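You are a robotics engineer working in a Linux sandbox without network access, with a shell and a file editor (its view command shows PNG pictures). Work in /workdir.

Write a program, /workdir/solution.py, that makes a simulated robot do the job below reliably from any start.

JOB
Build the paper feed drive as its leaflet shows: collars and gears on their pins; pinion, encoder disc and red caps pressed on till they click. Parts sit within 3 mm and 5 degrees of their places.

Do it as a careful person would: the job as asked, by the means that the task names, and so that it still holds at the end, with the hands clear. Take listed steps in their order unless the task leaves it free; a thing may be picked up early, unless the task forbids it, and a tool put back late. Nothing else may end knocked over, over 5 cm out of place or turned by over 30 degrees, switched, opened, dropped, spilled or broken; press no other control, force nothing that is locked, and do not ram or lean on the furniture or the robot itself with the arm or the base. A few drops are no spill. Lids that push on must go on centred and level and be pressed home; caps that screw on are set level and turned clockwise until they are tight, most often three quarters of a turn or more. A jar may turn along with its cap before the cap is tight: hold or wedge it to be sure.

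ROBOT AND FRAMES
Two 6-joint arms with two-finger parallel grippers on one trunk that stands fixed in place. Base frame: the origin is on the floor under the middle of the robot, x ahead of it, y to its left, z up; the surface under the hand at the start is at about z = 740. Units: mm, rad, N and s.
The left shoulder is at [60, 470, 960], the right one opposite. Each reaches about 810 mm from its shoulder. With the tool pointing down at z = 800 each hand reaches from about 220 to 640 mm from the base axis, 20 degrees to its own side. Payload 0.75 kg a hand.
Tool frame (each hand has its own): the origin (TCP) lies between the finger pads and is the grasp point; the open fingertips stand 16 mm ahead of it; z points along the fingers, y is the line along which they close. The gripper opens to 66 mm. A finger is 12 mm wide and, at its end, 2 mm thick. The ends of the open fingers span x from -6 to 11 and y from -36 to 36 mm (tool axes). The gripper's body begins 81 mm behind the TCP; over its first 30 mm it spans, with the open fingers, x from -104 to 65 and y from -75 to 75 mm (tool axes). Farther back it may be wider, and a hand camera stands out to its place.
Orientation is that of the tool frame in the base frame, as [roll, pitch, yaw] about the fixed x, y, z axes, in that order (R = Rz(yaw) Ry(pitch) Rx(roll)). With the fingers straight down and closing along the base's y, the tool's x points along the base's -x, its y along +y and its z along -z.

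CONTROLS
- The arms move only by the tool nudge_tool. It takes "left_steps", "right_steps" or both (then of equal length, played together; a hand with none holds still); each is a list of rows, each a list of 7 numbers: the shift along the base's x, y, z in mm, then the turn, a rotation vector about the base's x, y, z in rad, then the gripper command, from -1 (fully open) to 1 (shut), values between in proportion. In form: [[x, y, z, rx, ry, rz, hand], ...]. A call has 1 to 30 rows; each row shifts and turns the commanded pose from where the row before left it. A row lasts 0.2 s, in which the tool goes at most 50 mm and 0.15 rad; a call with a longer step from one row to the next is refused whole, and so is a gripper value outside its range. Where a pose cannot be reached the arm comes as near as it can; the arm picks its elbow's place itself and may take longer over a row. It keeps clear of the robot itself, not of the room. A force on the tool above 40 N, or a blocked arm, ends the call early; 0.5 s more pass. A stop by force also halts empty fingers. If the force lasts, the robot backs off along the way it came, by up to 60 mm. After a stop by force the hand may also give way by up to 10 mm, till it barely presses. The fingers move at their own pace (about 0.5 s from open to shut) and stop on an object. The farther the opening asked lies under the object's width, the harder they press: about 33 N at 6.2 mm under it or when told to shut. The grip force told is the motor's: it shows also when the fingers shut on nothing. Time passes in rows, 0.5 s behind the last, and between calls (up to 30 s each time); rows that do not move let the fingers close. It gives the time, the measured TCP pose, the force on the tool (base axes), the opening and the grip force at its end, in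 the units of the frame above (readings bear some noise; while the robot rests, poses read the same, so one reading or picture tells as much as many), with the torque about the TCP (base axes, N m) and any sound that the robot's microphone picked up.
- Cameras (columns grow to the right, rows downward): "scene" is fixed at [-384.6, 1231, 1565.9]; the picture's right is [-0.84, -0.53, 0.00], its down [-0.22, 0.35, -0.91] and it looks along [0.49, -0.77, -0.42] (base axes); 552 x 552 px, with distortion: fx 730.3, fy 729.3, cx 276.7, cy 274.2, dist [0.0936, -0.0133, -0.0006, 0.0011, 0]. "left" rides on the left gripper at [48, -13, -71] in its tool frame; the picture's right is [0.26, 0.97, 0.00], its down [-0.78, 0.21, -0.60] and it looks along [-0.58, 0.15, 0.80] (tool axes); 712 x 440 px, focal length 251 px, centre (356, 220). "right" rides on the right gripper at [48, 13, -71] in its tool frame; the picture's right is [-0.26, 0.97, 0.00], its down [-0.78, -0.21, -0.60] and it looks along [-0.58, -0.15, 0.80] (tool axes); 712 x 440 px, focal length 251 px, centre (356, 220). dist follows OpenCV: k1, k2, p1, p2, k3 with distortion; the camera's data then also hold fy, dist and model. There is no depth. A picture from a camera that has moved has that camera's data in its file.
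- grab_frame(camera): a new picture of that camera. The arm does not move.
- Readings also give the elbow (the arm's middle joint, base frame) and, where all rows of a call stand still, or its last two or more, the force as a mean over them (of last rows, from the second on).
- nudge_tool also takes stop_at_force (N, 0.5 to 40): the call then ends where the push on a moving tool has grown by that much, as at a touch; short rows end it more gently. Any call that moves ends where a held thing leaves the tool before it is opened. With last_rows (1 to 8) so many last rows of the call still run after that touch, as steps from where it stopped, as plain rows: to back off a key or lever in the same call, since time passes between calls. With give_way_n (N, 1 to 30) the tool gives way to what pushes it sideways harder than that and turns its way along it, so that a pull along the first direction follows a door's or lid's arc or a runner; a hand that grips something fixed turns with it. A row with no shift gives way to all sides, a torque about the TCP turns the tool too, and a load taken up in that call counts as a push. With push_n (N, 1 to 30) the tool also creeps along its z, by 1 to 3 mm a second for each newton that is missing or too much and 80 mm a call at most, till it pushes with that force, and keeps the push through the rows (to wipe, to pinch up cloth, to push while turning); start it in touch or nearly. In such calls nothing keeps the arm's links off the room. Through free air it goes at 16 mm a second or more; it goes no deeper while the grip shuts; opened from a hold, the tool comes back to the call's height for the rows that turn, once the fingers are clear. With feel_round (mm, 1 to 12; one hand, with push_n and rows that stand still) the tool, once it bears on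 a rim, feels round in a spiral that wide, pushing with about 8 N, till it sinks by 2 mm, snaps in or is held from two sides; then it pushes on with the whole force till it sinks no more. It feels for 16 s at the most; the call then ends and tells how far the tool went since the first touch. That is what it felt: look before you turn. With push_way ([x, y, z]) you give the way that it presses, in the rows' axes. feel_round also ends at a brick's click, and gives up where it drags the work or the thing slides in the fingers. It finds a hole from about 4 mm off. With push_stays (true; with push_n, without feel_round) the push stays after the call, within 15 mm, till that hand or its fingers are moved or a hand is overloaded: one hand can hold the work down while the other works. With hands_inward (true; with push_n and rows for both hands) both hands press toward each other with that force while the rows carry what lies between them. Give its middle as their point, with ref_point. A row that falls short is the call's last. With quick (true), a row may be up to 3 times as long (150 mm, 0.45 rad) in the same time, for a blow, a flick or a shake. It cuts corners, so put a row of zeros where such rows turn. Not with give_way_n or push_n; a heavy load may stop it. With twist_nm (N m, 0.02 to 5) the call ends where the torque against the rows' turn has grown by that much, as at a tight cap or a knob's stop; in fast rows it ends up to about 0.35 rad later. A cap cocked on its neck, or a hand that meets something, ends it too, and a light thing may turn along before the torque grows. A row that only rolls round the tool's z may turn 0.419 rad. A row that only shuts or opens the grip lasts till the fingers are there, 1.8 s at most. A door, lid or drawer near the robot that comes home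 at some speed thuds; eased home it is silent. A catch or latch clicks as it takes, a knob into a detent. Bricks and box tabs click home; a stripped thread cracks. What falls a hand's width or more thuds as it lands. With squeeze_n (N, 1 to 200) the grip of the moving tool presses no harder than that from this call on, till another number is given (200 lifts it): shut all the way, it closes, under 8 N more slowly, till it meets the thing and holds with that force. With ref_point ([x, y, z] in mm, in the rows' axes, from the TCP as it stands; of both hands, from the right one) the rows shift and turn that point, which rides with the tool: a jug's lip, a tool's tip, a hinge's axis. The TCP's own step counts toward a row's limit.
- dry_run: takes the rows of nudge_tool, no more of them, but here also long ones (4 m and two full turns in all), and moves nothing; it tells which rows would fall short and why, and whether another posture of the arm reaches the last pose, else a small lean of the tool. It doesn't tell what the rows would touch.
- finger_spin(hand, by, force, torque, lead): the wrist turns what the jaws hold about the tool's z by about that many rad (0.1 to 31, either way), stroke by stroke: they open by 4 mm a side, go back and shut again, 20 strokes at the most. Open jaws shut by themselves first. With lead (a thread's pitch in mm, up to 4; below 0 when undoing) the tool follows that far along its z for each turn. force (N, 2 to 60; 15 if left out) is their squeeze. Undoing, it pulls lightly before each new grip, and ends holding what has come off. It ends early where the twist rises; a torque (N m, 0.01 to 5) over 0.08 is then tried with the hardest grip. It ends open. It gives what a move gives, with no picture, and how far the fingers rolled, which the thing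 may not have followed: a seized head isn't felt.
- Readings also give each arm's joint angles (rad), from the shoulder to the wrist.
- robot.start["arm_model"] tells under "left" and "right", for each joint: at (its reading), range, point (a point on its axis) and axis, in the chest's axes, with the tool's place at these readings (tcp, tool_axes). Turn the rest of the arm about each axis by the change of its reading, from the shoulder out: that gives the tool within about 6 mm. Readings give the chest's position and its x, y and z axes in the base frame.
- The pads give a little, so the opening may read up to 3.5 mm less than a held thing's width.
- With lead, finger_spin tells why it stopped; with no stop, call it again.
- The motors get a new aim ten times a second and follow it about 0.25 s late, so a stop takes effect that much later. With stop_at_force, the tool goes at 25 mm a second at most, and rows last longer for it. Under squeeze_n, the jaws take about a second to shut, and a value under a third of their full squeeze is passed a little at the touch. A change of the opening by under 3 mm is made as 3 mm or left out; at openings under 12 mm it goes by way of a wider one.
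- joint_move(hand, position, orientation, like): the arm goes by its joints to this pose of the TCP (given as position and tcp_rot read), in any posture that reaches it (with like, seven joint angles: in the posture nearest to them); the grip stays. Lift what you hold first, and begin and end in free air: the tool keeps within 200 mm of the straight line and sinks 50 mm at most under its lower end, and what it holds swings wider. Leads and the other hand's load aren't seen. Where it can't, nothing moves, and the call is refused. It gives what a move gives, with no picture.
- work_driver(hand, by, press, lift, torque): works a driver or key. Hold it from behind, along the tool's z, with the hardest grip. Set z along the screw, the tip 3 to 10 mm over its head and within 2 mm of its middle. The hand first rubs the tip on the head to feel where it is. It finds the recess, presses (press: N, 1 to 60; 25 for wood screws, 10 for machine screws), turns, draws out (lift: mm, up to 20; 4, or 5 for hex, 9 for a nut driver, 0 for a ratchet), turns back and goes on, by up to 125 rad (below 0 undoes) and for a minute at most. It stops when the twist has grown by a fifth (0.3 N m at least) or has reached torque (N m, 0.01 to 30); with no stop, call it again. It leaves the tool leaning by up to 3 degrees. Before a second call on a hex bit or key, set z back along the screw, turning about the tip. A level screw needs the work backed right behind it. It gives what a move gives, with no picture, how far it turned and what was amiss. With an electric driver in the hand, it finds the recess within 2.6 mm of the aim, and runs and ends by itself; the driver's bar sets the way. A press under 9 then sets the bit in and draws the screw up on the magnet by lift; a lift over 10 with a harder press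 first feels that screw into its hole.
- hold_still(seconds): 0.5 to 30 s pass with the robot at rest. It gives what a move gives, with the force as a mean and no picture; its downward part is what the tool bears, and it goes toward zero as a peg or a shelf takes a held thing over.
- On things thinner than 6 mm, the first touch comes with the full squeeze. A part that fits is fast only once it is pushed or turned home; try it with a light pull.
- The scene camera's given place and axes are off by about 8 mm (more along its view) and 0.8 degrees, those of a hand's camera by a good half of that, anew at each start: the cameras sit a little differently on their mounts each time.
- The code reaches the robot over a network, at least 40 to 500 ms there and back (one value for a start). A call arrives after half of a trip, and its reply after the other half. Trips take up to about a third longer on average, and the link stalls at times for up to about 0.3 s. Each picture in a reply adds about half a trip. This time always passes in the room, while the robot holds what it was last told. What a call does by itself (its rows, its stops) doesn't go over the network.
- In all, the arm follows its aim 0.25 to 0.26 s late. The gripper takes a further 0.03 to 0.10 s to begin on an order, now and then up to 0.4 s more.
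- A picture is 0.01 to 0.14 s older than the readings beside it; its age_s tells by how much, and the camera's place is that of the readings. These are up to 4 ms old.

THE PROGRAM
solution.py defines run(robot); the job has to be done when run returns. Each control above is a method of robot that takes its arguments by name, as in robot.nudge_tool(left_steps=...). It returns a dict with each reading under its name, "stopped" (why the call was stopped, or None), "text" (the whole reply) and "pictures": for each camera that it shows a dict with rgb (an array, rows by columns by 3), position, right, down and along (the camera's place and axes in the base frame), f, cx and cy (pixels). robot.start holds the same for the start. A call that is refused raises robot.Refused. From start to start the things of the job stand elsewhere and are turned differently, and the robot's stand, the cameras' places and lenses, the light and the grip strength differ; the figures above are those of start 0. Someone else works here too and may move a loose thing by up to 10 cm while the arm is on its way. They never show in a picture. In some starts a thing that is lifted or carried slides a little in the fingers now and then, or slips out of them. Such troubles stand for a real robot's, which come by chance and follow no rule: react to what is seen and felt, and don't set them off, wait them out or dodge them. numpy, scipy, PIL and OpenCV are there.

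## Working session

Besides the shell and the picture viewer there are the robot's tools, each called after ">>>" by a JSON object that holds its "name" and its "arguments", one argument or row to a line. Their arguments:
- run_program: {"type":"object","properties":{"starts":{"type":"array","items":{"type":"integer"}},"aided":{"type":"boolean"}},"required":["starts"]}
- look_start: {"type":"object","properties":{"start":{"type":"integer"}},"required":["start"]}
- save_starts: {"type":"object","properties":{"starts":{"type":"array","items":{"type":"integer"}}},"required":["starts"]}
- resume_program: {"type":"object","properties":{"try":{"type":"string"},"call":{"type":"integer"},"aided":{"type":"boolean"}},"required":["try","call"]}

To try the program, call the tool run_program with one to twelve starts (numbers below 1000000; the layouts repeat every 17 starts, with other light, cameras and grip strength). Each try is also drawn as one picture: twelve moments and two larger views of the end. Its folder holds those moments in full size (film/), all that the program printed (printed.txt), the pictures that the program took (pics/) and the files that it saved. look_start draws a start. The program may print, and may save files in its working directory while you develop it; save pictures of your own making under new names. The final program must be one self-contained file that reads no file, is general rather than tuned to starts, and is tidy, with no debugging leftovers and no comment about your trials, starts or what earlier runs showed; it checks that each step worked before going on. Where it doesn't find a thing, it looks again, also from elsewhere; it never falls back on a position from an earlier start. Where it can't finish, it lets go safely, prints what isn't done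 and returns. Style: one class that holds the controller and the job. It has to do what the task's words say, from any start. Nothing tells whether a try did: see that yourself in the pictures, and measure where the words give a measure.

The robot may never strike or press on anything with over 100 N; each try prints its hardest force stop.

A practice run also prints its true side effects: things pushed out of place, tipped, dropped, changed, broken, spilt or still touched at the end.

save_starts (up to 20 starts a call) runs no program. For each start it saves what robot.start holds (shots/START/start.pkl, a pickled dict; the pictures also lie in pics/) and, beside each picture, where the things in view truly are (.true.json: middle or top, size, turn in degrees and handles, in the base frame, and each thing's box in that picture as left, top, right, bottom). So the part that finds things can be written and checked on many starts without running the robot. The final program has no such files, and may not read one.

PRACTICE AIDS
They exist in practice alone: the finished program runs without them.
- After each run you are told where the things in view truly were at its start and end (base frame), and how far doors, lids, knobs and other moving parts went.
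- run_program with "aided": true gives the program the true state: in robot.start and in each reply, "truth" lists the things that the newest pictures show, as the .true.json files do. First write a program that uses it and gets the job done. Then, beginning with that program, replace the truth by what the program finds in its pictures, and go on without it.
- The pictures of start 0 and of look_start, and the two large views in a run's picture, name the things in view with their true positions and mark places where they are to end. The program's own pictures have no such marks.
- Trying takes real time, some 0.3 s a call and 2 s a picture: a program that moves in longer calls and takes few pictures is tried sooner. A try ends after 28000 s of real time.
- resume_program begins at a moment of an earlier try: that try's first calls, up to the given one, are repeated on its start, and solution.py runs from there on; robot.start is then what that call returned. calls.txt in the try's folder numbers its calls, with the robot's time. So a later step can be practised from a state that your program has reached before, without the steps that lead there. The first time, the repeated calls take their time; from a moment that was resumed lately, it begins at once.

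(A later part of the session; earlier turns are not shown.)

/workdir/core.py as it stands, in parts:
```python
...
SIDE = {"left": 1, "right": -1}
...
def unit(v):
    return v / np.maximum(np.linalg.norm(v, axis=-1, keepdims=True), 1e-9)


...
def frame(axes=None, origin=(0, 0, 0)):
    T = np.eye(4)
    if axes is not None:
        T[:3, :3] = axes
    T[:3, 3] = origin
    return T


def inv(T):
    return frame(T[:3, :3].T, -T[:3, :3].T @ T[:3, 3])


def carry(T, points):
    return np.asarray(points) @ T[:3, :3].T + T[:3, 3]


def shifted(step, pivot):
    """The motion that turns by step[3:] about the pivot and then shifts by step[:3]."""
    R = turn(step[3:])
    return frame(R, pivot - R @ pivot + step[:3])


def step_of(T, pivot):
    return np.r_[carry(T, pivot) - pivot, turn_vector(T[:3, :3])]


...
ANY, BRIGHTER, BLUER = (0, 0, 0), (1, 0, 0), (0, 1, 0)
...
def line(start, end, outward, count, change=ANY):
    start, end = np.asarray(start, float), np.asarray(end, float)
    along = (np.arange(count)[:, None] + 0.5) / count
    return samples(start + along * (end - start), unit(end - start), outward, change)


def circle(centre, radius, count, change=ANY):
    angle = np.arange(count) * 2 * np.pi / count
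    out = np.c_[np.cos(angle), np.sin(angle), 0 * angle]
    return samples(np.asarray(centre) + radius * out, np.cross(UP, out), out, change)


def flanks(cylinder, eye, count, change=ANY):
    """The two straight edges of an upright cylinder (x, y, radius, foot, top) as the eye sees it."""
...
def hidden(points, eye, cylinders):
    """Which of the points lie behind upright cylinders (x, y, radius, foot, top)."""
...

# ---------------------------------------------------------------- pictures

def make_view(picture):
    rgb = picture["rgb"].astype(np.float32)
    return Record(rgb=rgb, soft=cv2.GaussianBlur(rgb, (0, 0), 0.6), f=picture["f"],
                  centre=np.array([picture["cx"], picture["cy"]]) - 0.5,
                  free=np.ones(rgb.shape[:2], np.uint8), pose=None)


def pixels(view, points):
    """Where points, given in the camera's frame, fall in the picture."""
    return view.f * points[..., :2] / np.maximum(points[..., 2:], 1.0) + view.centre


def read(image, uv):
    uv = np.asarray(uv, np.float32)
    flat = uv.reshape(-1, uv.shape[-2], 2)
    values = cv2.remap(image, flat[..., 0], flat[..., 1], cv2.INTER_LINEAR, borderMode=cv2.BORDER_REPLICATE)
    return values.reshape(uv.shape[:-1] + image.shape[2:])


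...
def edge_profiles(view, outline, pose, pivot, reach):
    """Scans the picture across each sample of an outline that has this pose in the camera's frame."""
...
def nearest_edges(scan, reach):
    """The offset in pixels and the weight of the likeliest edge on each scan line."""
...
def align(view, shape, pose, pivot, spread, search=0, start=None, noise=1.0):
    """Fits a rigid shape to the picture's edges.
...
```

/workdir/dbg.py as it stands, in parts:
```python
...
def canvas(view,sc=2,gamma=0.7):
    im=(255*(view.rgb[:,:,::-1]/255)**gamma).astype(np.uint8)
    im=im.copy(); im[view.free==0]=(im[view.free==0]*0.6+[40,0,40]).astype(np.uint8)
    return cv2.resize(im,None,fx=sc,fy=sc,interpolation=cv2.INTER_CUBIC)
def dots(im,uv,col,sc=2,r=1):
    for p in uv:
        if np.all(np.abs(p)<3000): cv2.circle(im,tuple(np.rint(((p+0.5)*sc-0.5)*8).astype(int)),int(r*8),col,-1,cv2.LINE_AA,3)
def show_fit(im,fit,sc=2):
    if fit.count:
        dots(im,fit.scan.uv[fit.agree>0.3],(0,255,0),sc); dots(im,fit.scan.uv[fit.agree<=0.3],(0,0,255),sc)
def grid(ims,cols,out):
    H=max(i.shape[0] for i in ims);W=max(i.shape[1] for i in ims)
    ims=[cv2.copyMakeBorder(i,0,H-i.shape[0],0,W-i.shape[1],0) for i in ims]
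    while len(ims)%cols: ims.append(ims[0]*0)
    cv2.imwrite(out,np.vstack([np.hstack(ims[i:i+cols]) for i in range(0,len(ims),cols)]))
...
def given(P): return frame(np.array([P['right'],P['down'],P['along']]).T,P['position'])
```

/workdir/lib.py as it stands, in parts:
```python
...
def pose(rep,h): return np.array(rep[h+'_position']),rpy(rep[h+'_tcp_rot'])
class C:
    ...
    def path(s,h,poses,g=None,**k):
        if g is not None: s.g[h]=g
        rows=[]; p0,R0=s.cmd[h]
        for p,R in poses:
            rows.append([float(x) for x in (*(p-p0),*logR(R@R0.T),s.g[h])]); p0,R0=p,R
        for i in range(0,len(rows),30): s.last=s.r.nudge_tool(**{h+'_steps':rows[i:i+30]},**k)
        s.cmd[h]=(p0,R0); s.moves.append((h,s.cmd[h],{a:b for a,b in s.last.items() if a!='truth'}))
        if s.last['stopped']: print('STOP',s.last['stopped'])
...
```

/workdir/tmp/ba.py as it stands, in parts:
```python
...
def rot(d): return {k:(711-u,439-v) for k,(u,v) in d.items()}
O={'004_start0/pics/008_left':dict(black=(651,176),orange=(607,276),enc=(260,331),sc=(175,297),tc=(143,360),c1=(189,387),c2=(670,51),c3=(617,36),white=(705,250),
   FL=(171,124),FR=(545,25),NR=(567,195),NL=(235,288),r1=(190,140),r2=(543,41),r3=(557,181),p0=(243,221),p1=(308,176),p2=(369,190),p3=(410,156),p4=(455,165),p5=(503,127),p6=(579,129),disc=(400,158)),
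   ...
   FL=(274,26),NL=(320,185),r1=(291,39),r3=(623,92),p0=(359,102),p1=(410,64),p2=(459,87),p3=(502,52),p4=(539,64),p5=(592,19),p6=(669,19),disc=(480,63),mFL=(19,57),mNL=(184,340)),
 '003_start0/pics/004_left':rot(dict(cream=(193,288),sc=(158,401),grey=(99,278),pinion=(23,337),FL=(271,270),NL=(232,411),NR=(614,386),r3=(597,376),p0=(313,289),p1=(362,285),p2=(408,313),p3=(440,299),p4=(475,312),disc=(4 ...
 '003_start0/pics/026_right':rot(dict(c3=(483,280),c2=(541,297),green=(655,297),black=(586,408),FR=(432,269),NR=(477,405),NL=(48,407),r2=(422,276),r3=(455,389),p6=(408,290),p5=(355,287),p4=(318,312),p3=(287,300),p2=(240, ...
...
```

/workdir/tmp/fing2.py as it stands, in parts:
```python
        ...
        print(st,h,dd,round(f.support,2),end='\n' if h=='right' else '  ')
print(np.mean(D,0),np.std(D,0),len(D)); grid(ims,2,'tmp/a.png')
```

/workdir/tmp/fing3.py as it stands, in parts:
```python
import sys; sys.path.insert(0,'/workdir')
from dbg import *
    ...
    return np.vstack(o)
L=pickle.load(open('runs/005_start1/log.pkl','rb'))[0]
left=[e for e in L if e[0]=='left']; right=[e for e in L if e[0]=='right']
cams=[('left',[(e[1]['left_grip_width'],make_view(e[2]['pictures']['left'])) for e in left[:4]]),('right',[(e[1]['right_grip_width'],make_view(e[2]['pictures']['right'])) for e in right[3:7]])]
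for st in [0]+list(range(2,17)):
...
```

```bash
cd /workdir
cat >> core.py <<'E'


# ---------------------------------------------------------------- the hand

def camera_mount(hand):
    """The nominal place of a hand's camera in its tool frame."""
    side = SIDE[hand]
    along = unit(np.array([-0.5765, 0.1525 * side, 0.8027]))
    right = np.array([0.2563 * side, 0.9666, 0.0])
    right = unit(right - along * (right @ along))
    return frame(np.c_[right, np.cross(along, right), along], [48, -13 * side, -71.5])


def finger_outline(opening):
    edges = []
    for side in (-1, 1):
        mirror, half = np.array([1, side, 1]), np.array([0, opening / 2, 0])
        for start, end, out, count in (((9.0, 0, 12.9), (1.0, 0, 12.9), (0, -1, 0), 10),
                                       ((-0.5, 0.2, 10.8), (-20.2, 5.65, -43.7), (0, -1, 0), 26),
                                       ((10.1, 3.4, 11.2), (17.3, 17.6, -23.0), (1, 0, 0.3), 21)):
            edges.append(line((start + half) * mirror, (end + half) * mirror, out * mirror, count, BRIGHTER))
    return np.vstack(edges)


FINGER_HULLS = (
    [(9.8, 0, 13), (0.2, 0, 13), (9.8, 2.7, 13), (0.2, 2.7, 13), (20.5, 24, -38), (24.6, 3.5, -45.5),
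     (-26, 7.3, -60), (-20, 26, -40)],
    [(20.5, 24, -38), (24.6, 3.5, -45.5), (28.5, 24, -44), (32, 3.5, -51), (33, 24, -52), (35, 3.5, -58),
     (-26, 7.3, -60), (-26, 26, -60)])


def mask_fingers(view, mount, opening, margin=3):
    for side in (-1, 1):
        for hull in FINGER_HULLS:
            corners = (np.array(hull) + [0, opening / 2, 0]) * [1, side, 1]
            uv = cv2.convexHull(np.rint(pixels(view, carry(inv(mount), corners))).astype(np.int32))
            cv2.fillConvexPoly(view.free, uv, 0)
            cv2.polylines(view.free, [uv], True, 0, 2 * margin)
E
cat > tmp/plate.py <<'E'
import sys; sys.path.insert(0,'/workdir')
from dbg import *
from lib import pose as rpose
names=['hx','hy','disc_r','pin_r','mx0','mx1','my0','my1','mz','rimz']+[f'{a}{i}' for i in range(7) for a in 'xyh']
g=np.array([54,124,10,2.5,-162,77,-316,294,-10,-7]+[v for p in [(-8.4,84.4,44),(4.6,49.2,35),(-13.2,18,26),(-0.7,-10.4,26),(-12.4,-33.7,26),(1.2,-59,35),(-10.5,-92.8,44)] for v in p],float)
def shape(g,eye):
    hx,hy=g[:2]; o=[]
    for s in (-1,1):
        o+=[line([s*hx,-hy+20,0],[s*hx,hy-20,0],[s,0,0],70,BLUER),line([-hx+18,s*hy,0],[hx-18,s*hy,0],[0,s,0],30,BLUER)]
    P=g[10:].reshape(7,3)
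    o.append(circle([P[3,0],P[3,1],0],g[2],30,BRIGHTER))
    for x,y,h in P:
        o+=[flanks((x,y,g[3],1,h-1.5),eye,10),circle([x,y,h-0.7],g[3],14),circle([x,y,0],g[3],14)]
    x0,x1,y0,y1,z,rz=g[4:10]
    o+=[line([x0,y0,z],[x0,y1,z],[1,0,0],100,BLUER),line([x1,y0,z],[x1,y1,z],[-1,0,0],100,BLUER),line([x0,y0,z],[x1,y0,z],[0,1,0],50,BLUER),line([x0,y1,z],[x1,y1,z],[0,-1,0],50,BLUER)]
    return np.vstack(o)
def vis(g,eye):
    o=shape(g,eye); P=g[10:].reshape(7,3)
    ok=~hidden(o[:,:3],eye,[(x,y,g[3]-0.15,0,h-0.8) for x,y,h in P])
    top=(o[:,2]>10)&(np.abs(o[:,5])<0.1); toward=(unit(eye-o[:,:3])*o[:,6:9]).sum(1)
    ok&=~(top&(toward>0.25))
    edge=(o[:,2]==0)&(o[:,10]>0); ok&=~(edge&(toward>0.0))
    mat=o[:,2]<-1; ok&=~(mat&(toward<0.02))
    return ok
def load():
    V=[]
    for run,org in (('003_start0',(525,-20,756)),('004_start0',(525,-20,756)),('005_start1',(525,30,756))):
        L=pickle.load(open(f'runs/{run}/log.pkl','rb')); L=L[0] if run[2]!='3' else L
        if run[2]=='4': L=L[:4]+L[6:20:5]
        if run[2]=='5': L=L[6:15]+L[21:]
        d=pickle.load(open(f'shots/{run[-1]}/start.pkl','rb')); M={}
        for h in SIDE:
            N=camera_mount(h); M[h]=inv(align(make_view(d['pictures'][h]),lambda e:finger_outline(66),inv(N),N[:3,3],[4,4,4,.005,.005,.005],search=45).pose)
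        for c,last,r in L:
            if c=='scene': continue
            v=make_view(r['pictures'][c]); mask_fingers(v,M[c],last[c+'_grip_width'])
            p,R=rpose(last,c); v.tool=frame(R,p-org); v.pose=v.prior=inv(v.tool@M[c]); v.name=run[:3]+c; v.M=M[c]; V.append(v)
    return V
if __name__=='__main__':
    V=load(); ims=[]; K=[]
    for i,v in enumerate(V):
        f=align(v,lambda e:shape(g,e)[vis(g,e)],v.prior,v.tool[:3,3],[8,8,8,.03,.03,.03],search=40); v.pose=f.pose
        d=step_of(inv(f.pose)@v.prior,v.tool[:3,3]); print(i,v.name,f.count,round(f.support,2),d[:3],np.degrees(d[3:]))
        if f.support>0.45 and f.count>150: K.append(v)
    n=len(g); S=np.array([8,8,8,.03,.03,.03])
    for it,reach in enumerate((6,5,4,3,3,2,2,2,1.5,1.5)):
        H=np.zeros((n+6*len(K),)*2); b=np.zeros(len(H)); E=[]
        for c,v in enumerate(K):
            eye=inv(v.pose)[:3,3]; ok=vis(g,eye); ix=np.r_[0:n,n+6*c:n+6*c+6]
            sc=edge_profiles(v,shape(g,eye)[ok],v.pose,v.tool[:3,3],np.ceil(reach)+1); off,st=nearest_edges(sc,reach)
            Jg=np.array([((pixels(v,carry(v.pose,shape(g+0.01*e,eye)[ok][sc.index,:3]))-sc.uv)*sc.normal).sum(1)/0.01 for e in np.eye(n)]).T
            J=np.c_[Jg,sc.slope]; W=st/(1+(off/(reach/2.5))**2)**2*4
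            H[np.ix_(ix,ix)]+=J.T@(W[:,None]*J); b[ix]+=J.T@(W*off); E+=list(off[st>0.5])
            k=ix[n:]; H[k,k]+=S**-2; v.fit=Record(count=1,scan=sc,agree=st*(np.abs(off)<1))
        H[range(n),range(n)]+=0.5; H[8,8]+=0
        a=np.zeros(len(H)); a[6]=-1;a[7]=1; H+=1e4*np.outer(a,a)
        x=np.linalg.solve(H,b); g=g+x[:n]
        for c,v in enumerate(K): v.pose=v.pose@shifted(x[n+6*c:n+6*c+6],v.tool[:3,3])
    print(len(K),np.median(np.abs(E)),g[:10],'\n',g[10:].reshape(7,3)); P=g[10:].reshape(7,3); print(np.linalg.norm(np.diff(P[:,:2],axis=0),axis=1))
    for v in K[1::max(1,len(K)//6)][:6]:
        im=canvas(v,1); show_fit(im,v.fit,1); ims.append(im)
    grid(ims,2,'tmp/a.png'); pickle.dump((g,K),open('tmp/plate.pkl','wb'))
E
python3 tmp/plate.py
```

```text
0 003left 320 0.64 [ 0.96  3.94 -7.79] [-0.38  0.12 -1.83]
1 003left 449 0.58 [ 3.24  4.78 -6.85] [ 0.14 -0.05 -2.19]
2 003left 241 0.43 [ 9.69 -0.38 -5.6 ] [ 1.13  2.82 -0.78]
3 003left 210 0.52 [ 6.93  0.86 -0.21] [ 2.01  3.08 -0.44]
4 003left 375 0.49 [ 1.55  1.3  -2.  ] [ 1.51 -0.25 -0.8 ]
5 003left 332 0.5 [ 1.19  2.49 -0.88] [ 1.7   0.31 -1.07]
6 003left 406 0.48 [ 4.21  2.3  -1.78] [ 0.45  2.47 -1.98]
7 003right 186 0.76 [ 4.47 -1.92 -3.36] [-2.69  0.05 -1.88]
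8 003right 421 0.55 [ 9.61  0.34 -0.47] [-1.77  2.37 -1.81]
9 003right 152 0.51 [ 16.32  -2.88 -12.01] [-3.1   2.6  -2.44]
10 003right 139 0.49 [ 14.58   3.86 -11.88] [-3.1   2.68 -2.6 ]
11 003right 230 0.36 [ 8.38  1.97 -3.32] [-1.39  2.7  -1.15]
12 003right 191 0.43 [10.28  2.45 -2.6 ] [-1.82  3.39 -1.68]
13 003right 365 0.46 [ 3.05  0.44 -2.9 ] [-1.17  2.73 -0.7 ]
14 004left 539 0.51 [-4.16  3.57 -7.86] [ 0.93 -1.52 -0.94]
15 004left 561 0.46 [-0.88  4.54 -6.92] [ 0.64 -0.68 -1.02]
16 004left 509 0.49 [-2.24  3.82 -6.48] [ 1.4  -1.36 -1.1 ]
17 004left 534 0.46 [-0.83  4.82 -6.32] [ 1.01 -0.39 -1.02]
18 004left 528 0.5 [-0.16  5.04 -5.92] [ 1.16 -0.11 -0.97]
19 005right 516 0.65 [ 2.74 12.38 13.83] [-1.88  0.97  2.69]
20 005right 544 0.61 [-0.48 15.45 -3.9 ] [-2.13 -1.86  3.66]
21 005left 526 0.47 [-0.07  2.18 -4.1 ] [-0.92  0.04  0.72]
22 005left 395 0.55 [-2.3   1.65 -2.71] [-1.06 -0.21  0.46]
23 005left 336 0.43 [ 1.02  1.16 -3.98] [-0.95  1.09 -0.01]
24 005left 420 0.61 [ 1.17  0.89 -6.56] [-1.32  1.07  0.21]
25 005left 359 0.47 [ 0.7   0.98 -6.73] [-1.54  1.27  0.16]
26 005left 363 0.47 [ 0.38  0.45 -6.88] [-1.37  1.08  0.31]
27 005right 575 0.72 [-1.28  3.43 -5.32] [-2.22 -1.95  2.75]
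28 005right 90 0.74 [  4.63   5.94 -11.29] [-1.98  0.21  3.46]
29 005right 152 0.42 [ 8.69  9.44 -2.41] [-0.32  2.56  4.22]
30 005right 108 0.62 [ 0.53 12.11 -8.21] [-2.91 -0.45  2.91]
31 005right 116 0.62 [ 0.65  9.25 -7.58] [-3.07 -0.33  2.84]
32 005right 135 0.69 [  1.47  12.75 -10.34] [-2.66 -0.55  3.  ]
33 005right 134 0.72 [ 1.32 12.99 -9.63] [-2.76 -0.41  2.91]
34 005right 439 0.56 [-1.34  7.48 -6.48] [-2.62 -1.41  2.86]
35 005right 50 0.58 [ 5.7  -0.94 -3.29] [-0.42  1.11  1.67]
36 005right 513 0.52 [-1.29  4.73 -5.84] [-1.64 -1.47  2.66]
37 005right 462 0.46 [-3.17  1.01 -3.81] [-1.51 -2.34  2.45]
38 005right 340 0.52 [-0.39  3.69 -5.53] [-1.42 -0.67  2.73]
39 005right 424 0.59 [-0.82  3.15 -6.35] [-1.71 -1.37  2.51]
28 0.19920863211154938 [  54.19  124.45   12.41    2.87 -163.87   78.49 -314.    296.     -6.63   -7.  ] 
 [[ -7.42  84.81  43.95]
 [  5.38  49.55  35.11]
 [-12.91  17.97  23.82]
 [ -0.07  -9.85  25.98]
 [-11.3  -33.81  26.58]
 [  2.96 -58.65  35.44]
 [ -9.53 -93.02  44.44]]
[37.51 36.49 30.64 26.47 28.64 36.57]
```

View /workdir/tmp/a.png

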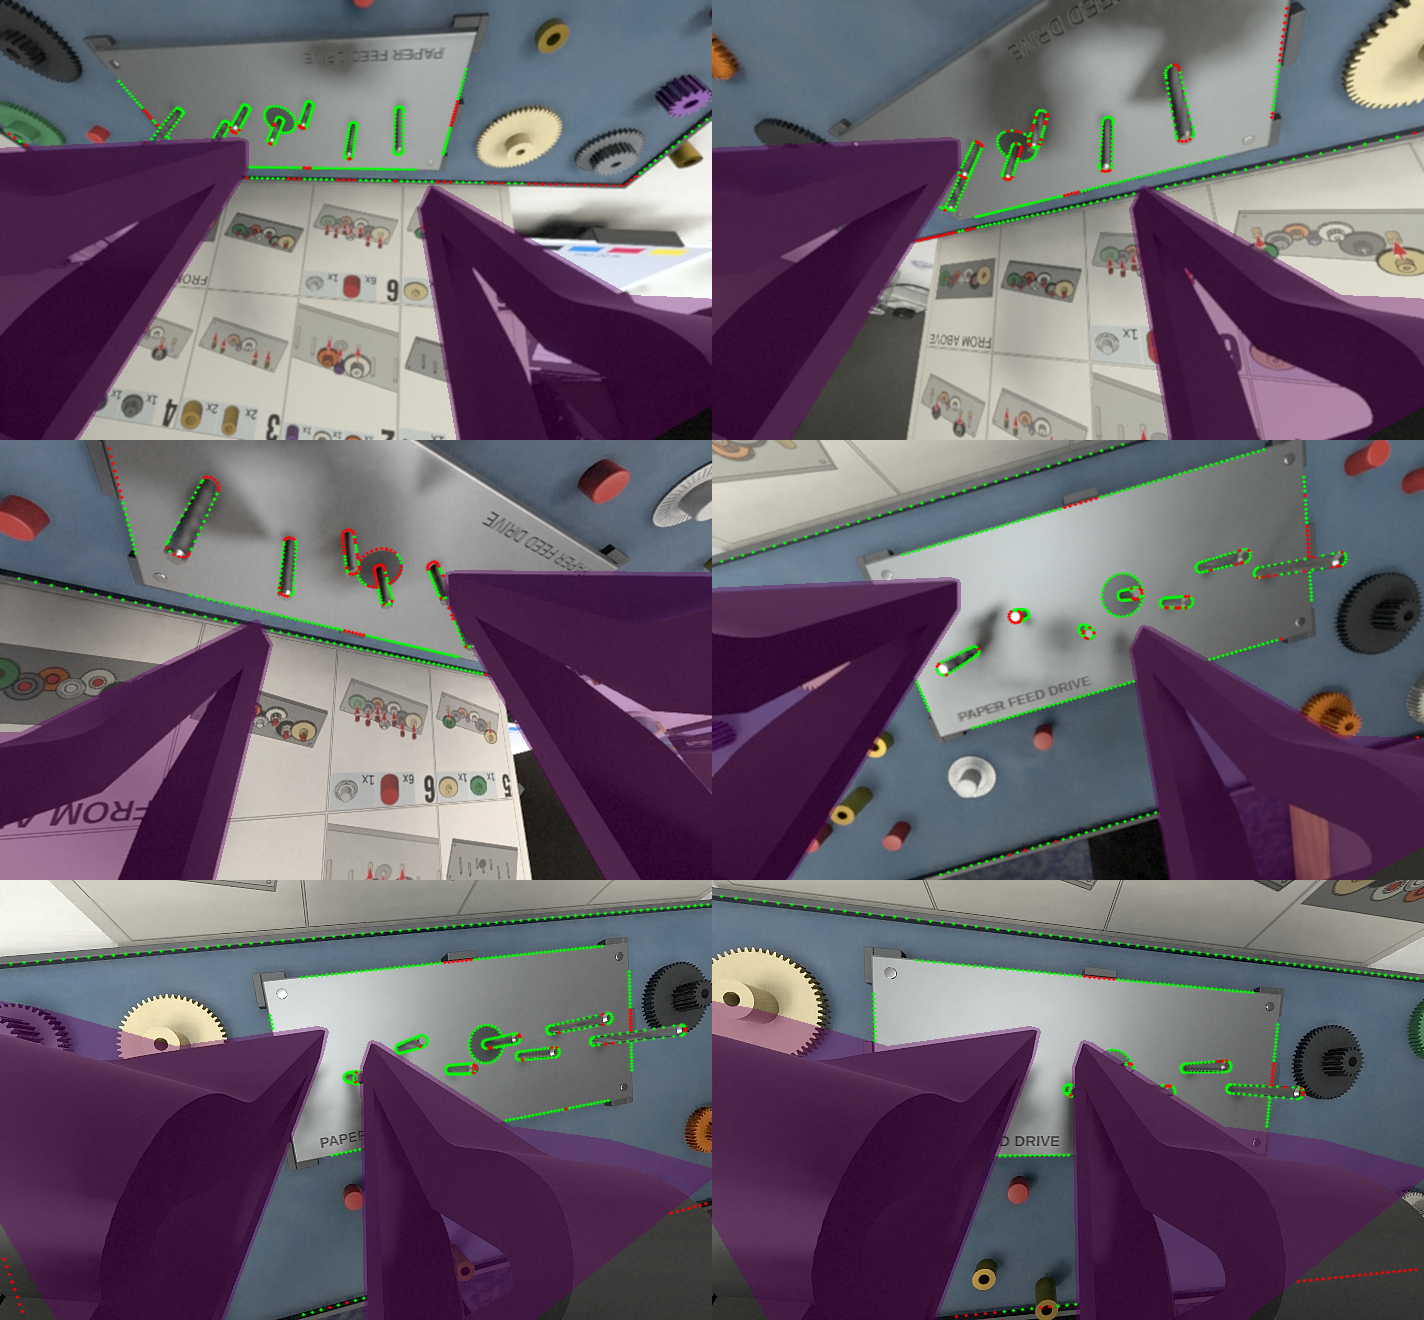

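```bash
cd /workdir; python3 - <<'E'
s=open('core.py').read()
a=s.index('    [(20.5, 24, -38), (24.6, 3.5, -45.5), (28.5'); b=s.index('def mask_fingers')
s=s[:a]+'''    [(20.5, 24, -38), (25, 3.5, -45.5), (24, 25, -44), (27, 3.5, -51), (27, 25, -51), (26, 3.5, -58),
     (26, 25, -58), (-26, 7.3, -60), (-26, 26, -60), (5, 7.3, -76), (5, 26, -76)])


'''+s[b:]
open('core.py','w').write(s)
E
cat > tmp/lay.py <<'E'
import sys; sys.path.insert(0,'/workdir'); sys.path.insert(0,'/workdir/tmp')
from dbg import *
from plate import shape,vis
import json
g,K=pickle.load(open('tmp/plate.pkl','rb'))
ims=[]
org={0:(0,0),1:(0,50),2:(50,50),3:(50,100),4:(50,0),5:(-50,0),6:(-50,50),7:(-100,100),8:(0,50),9:(50,100),10:(-50,50),11:(50,0),12:(50,100),13:(-100,50),14:(50,100),15:(-100,50),16:(-100,150)}
for st in range(17):
    d=pickle.load(open(f'shots/{st}/start.pkl','rb')); P=dict(d['pictures']['scene'])
    Km=np.array([[P['f'],0,P['cx']-.5],[0,P['fy'],P['cy']-.5],[0,0,1]]); K2=Km.copy(); K2[1,1]=P['f']
    P['rgb']=cv2.undistort(P['rgb'],Km,P['dist'],None,K2); v=make_view(P)
    o=np.array([525+org[st][0],-20+org[st][1],756.]); pose=inv(given(P))@frame(None,o)
    f=align(v,lambda e:shape(g,e)[vis(g,e)],pose,np.zeros(3),[10,10,10,.015,.015,.015],search=35)
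    print(st,o,round(f.support,2),step_of(inv(pose)@f.pose,np.zeros(3))*[1,1,1,57,57,57])
    c=pixels(v,carry(f.pose,[0,0,10])).astype(int); im=canvas(v,2); dots(im,pixels(v,carry(f.pose,np.vstack([g[10:].reshape(7,3),g[10:].reshape(7,3)*[1,1,0]]))),(0,255,255),2,1.5)
    dots(im,pixels(v,carry(f.pose,[[x,y,-7] for x in g[4:6] for y in g[6:8]]+[[x*54,y*124.4,0] for x in (-1,1) for y in (-1,1)])),(0,0,255),2,2)
    im=cv2.copyMakeBorder(im,300,300,300,300,0); ims.append(im[2*c[1]+300-120:2*c[1]+300+120,2*c[0]+300-190:2*c[0]+300+190])
grid(ims[1:],4,'tmp/a.png')
E
python3 tmp/lay.py
```

```text
0 [525. -20. 756.] 0.7 [-12.96 -12.33  14.68  -0.75  -0.05  -0.23]
1 [525.  30. 756.] 0.57 [-11.92  -2.41   6.99  -0.84  -0.58  -0.54]
2 [575.  30. 756.] 0.63 [ 9.44 -4.45 13.15 -0.22 -1.21  1.32]
3 [575.  80. 756.] 0.67 [ 7.19 -2.11 -9.73 -0.17 -1.23  0.04]
4 [575. -20. 756.] 0.71 [20.66 -2.98 -8.92  0.14 -0.67 -0.9 ]
5 [475. -20. 756.] 0.62 [ 4.96 -1.34 -7.78 -0.61 -1.08  0.24]
6 [475.  30. 756.] 0.68 [ -2.14 -12.91  -4.12  -0.62  -0.27   0.19]
7 [425.  80. 756.] 0.69 [ -6.41  -9.49 -16.88   0.68   0.27  -0.41]
8 [525.  30. 756.] 0.6 [ 9.7   5.66 -8.78  0.25 -0.27  0.42]
9 [575.  80. 756.] 0.64 [ -1.38 -13.03  -2.7   -0.7    0.23   0.47]
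10 [475.  30. 756.] 0.57 [-9.38 -9.89 -4.11 -0.31 -0.87 -0.27]
11 [575. -20. 756.] 0.69 [ 0.35 -1.14 -2.19 -0.78 -0.32  0.23]
12 [575.  80. 756.] 0.61 [  3.52  -7.4  -19.86   0.24   0.28   0.61]
13 [425.  30. 756.] 0.7 [ -6.64  -4.22 -10.52   0.41  -0.51  -0.08]
14 [575.  80. 756.] 0.48 [ 5.12 -1.01 -3.54 -0.26 -0.21  0.63]
15 [425.  30. 756.] 0.62 [ 3.78  5.38 -7.69  0.18 -0.51  0.88]
16 [425. 130. 756.] 0.52 [15.84 -9.49  9.28 -0.53 -0.34  1.67]
```

View /workdir/tmp/a.png

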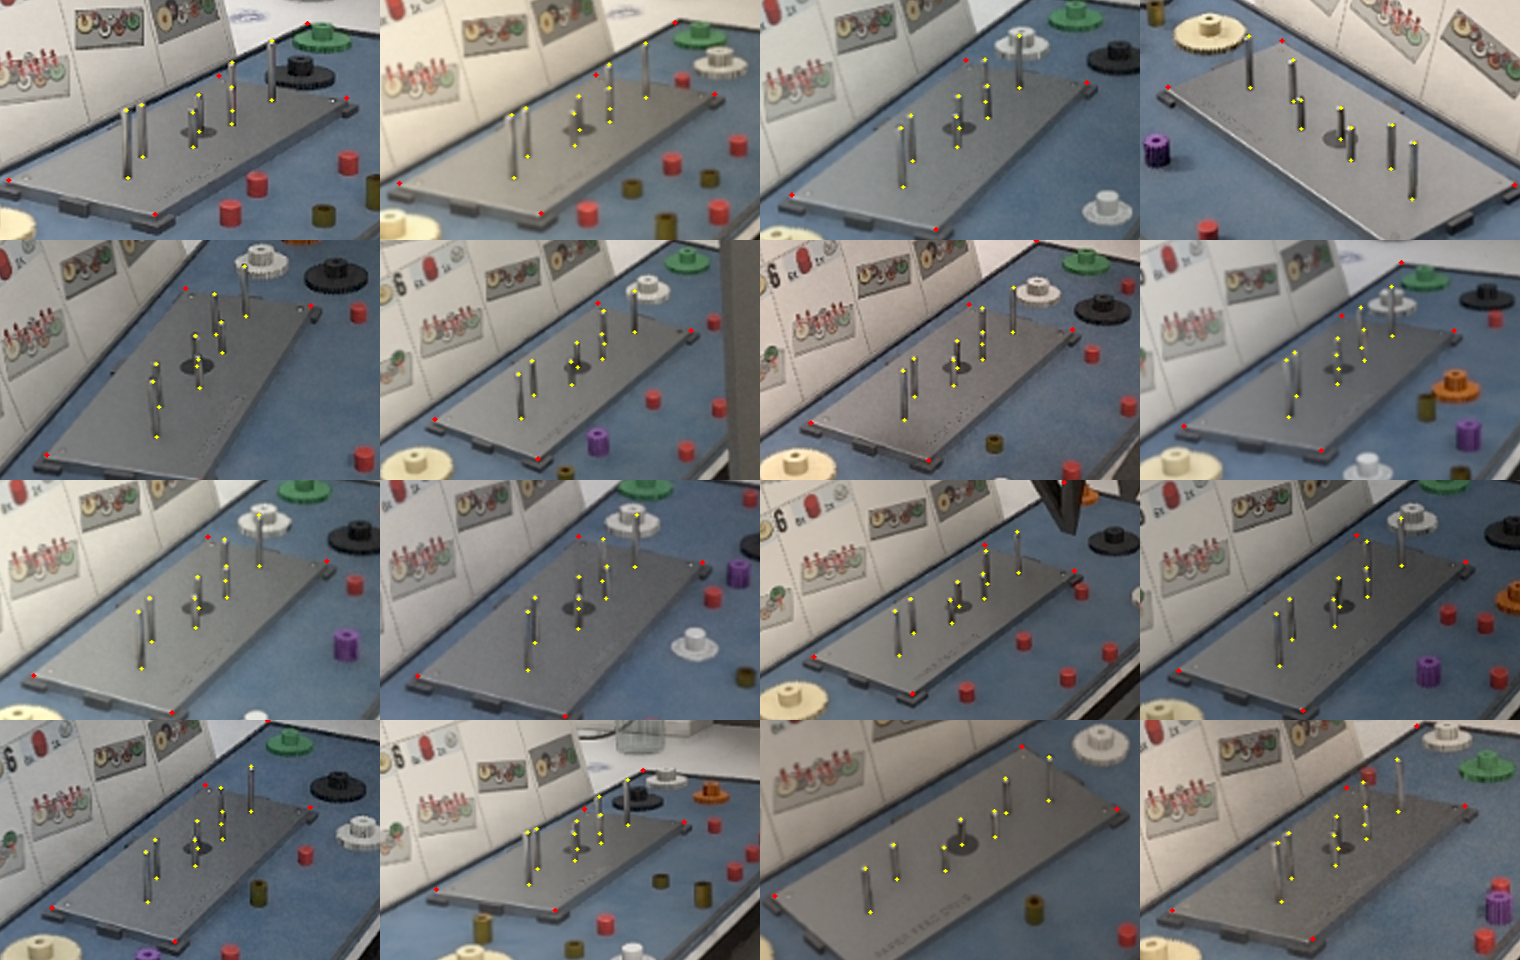

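```bash
cd /workdir && ls && cat lib.py
```

```text
__pycache__
core.py
dbg.py
lib.py
pics
runs
shots
solution.py
start0
tmp
import numpy as np, pickle, time
from scipy.spatial.transform import Rotation as Rot
np.set_printoptions(precision=2,suppress=True,linewidth=170)
def rpy(r): return Rot.from_euler('xyz', r).as_matrix()
def rv(w): return Rot.from_rotvec(w).as_matrix()
def logR(R): return Rot.from_matrix(R).as_rotvec()
def Rx(a): c,s=np.cos(a),np.sin(a); return np.array([[1,0,0],[0,c,-s],[0,s,c]])
def Ry(a): c,s=np.cos(a),np.sin(a); return np.array([[c,0,s],[0,1,0],[-s,0,c]])
def Rz(a): c,s=np.cos(a),np.sin(a); return np.array([[c,-s,0],[s,c,0],[0,0,1]])
SIDE={'left':1,'right':-1}
HAND=199.7
T0=np.array([[0,0,1.],[0,1,0],[-1,0,0]])
def toolR(az,tilt,flip=False):
    R=Rz(az)@Ry(-tilt)@np.diag([-1.,1,-1])
    return R@Rz(np.pi) if flip else R
def fk(h,q,jac=False):
    s=SIDE[h]; sh=np.array([60,470.*s,960])
    R1=Rz(-s*q[0]); R2=R1@Ry(q[1]); el=sh+R2@[60,0,300]
    R3=R2@Ry(q[2]-np.pi/2); wr=el+R3@[300,0,0]
    R4=R3@Rx(-s*q[3]); R5=R4@Ry(q[4]); R6=R5@Rx(-s*q[5])
    p=wr+R6@[HAND,0,0]; R=R6@T0
    if not jac: return p,R
    ax=np.array([[0,0,-s],R1[:,1],R1[:,1],-s*R3[:,0],R4[:,1],-s*R5[:,0]]); at=np.array([sh,sh,el,wr,wr,wr])
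    return p,R,np.vstack([np.cross(ax,p-at).T,ax.T])
def ik(h,p,R,near=None):
    s=SIDE[h]; w=np.asarray(p)-HAND*R[:,2]-[60,470.*s,960]
    q1=-s*np.arctan2(w[1],w[0]); r=np.hypot(w[0],w[1]); d=np.hypot(r,w[2]); L=np.hypot(60,300)
    c=(d*d-L*L-9e4)/(2*L*300)
    if abs(c)>1: return None
    b=np.arccos(c); e=np.arctan2(w[2],r)+np.arctan2(300*np.sin(b),L+300*np.cos(b))
    o=np.arctan2(60,300); q2=np.pi/2-e-o; q3=b+o
    M=(Rz(-s*q1)@Ry(q2+q3-np.pi/2)).T@R@T0.T
    q5=np.arccos(np.clip(M[0,0],-1,1)); a=np.arctan2(M[1,0],-M[2,0]); c=np.arctan2(M[0,1],M[0,2])
    return np.array([q1,q2,q3,-s*a,q5,-s*c])
def q6(rep,h): return np.array(rep[h+'_joint angles'])[[0,1,3,4,5,6]]
def pose(rep,h): return np.array(rep[h+'_position']),rpy(rep[h+'_tcp_rot'])
class C:
    def __init__(s, robot):
        s.r=robot; s.last=robot.start; s.log=[]; s.moves=[]
        s.cmd={h:(pose(s.last,h)[0],toolR(0,0)) for h in SIDE}
        s.g={'left':-1,'right':-1}
    def path(s,h,poses,g=None,**k):
        if g is not None: s.g[h]=g
        rows=[]; p0,R0=s.cmd[h]
        for p,R in poses:
            rows.append([float(x) for x in (*(p-p0),*logR(R@R0.T),s.g[h])]); p0,R0=p,R
        for i in range(0,len(rows),30): s.last=s.r.nudge_tool(**{h+'_steps':rows[i:i+30]},**k)
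        s.cmd[h]=(p0,R0); s.moves.append((h,s.cmd[h],{a:b for a,b in s.last.items() if a!='truth'}))
        if s.last['stopped']: print('STOP',s.last['stopped'])
    def move(s,h,p,R,g=None,still=0,**k):
        p0,R0=s.cmd[h]; d=np.array(p)-p0; w=logR(R@R0.T)
        n=int(max(1,np.ceil(np.linalg.norm(d)/30),np.ceil(np.linalg.norm(w)/0.12)))
        s.path(h,[(p0+d*min(i,n)/n,rv(w*min(i,n)/n)@R0) for i in range(1,n+1+still)],g,**k)
    def moveq(s,h,q,g=None,still=0,**k):
        q0=ik(h,*s.cmd[h]); 
        n=1
        while True:
            P=[fk(h,q0+(q-q0)*i/n) for i in range(n+1)]
            if all(np.linalg.norm(a[0]-b[0])<32 and np.linalg.norm(logR(a[1]@b[1].T))<0.13 for a,b in zip(P,P[1:])): break
            n+=1
        s.path(h,P[1:]+P[-1:]*still,g,**k)
    def pic(s,c):
        r=s.r.grab_frame(camera=c); s.log.append((c,{a:b for a,b in s.last.items() if a not in('truth','pictures')},r)); return r
    def save(s): pickle.dump((s.log,s.moves),open('log.pkl','wb'))
```

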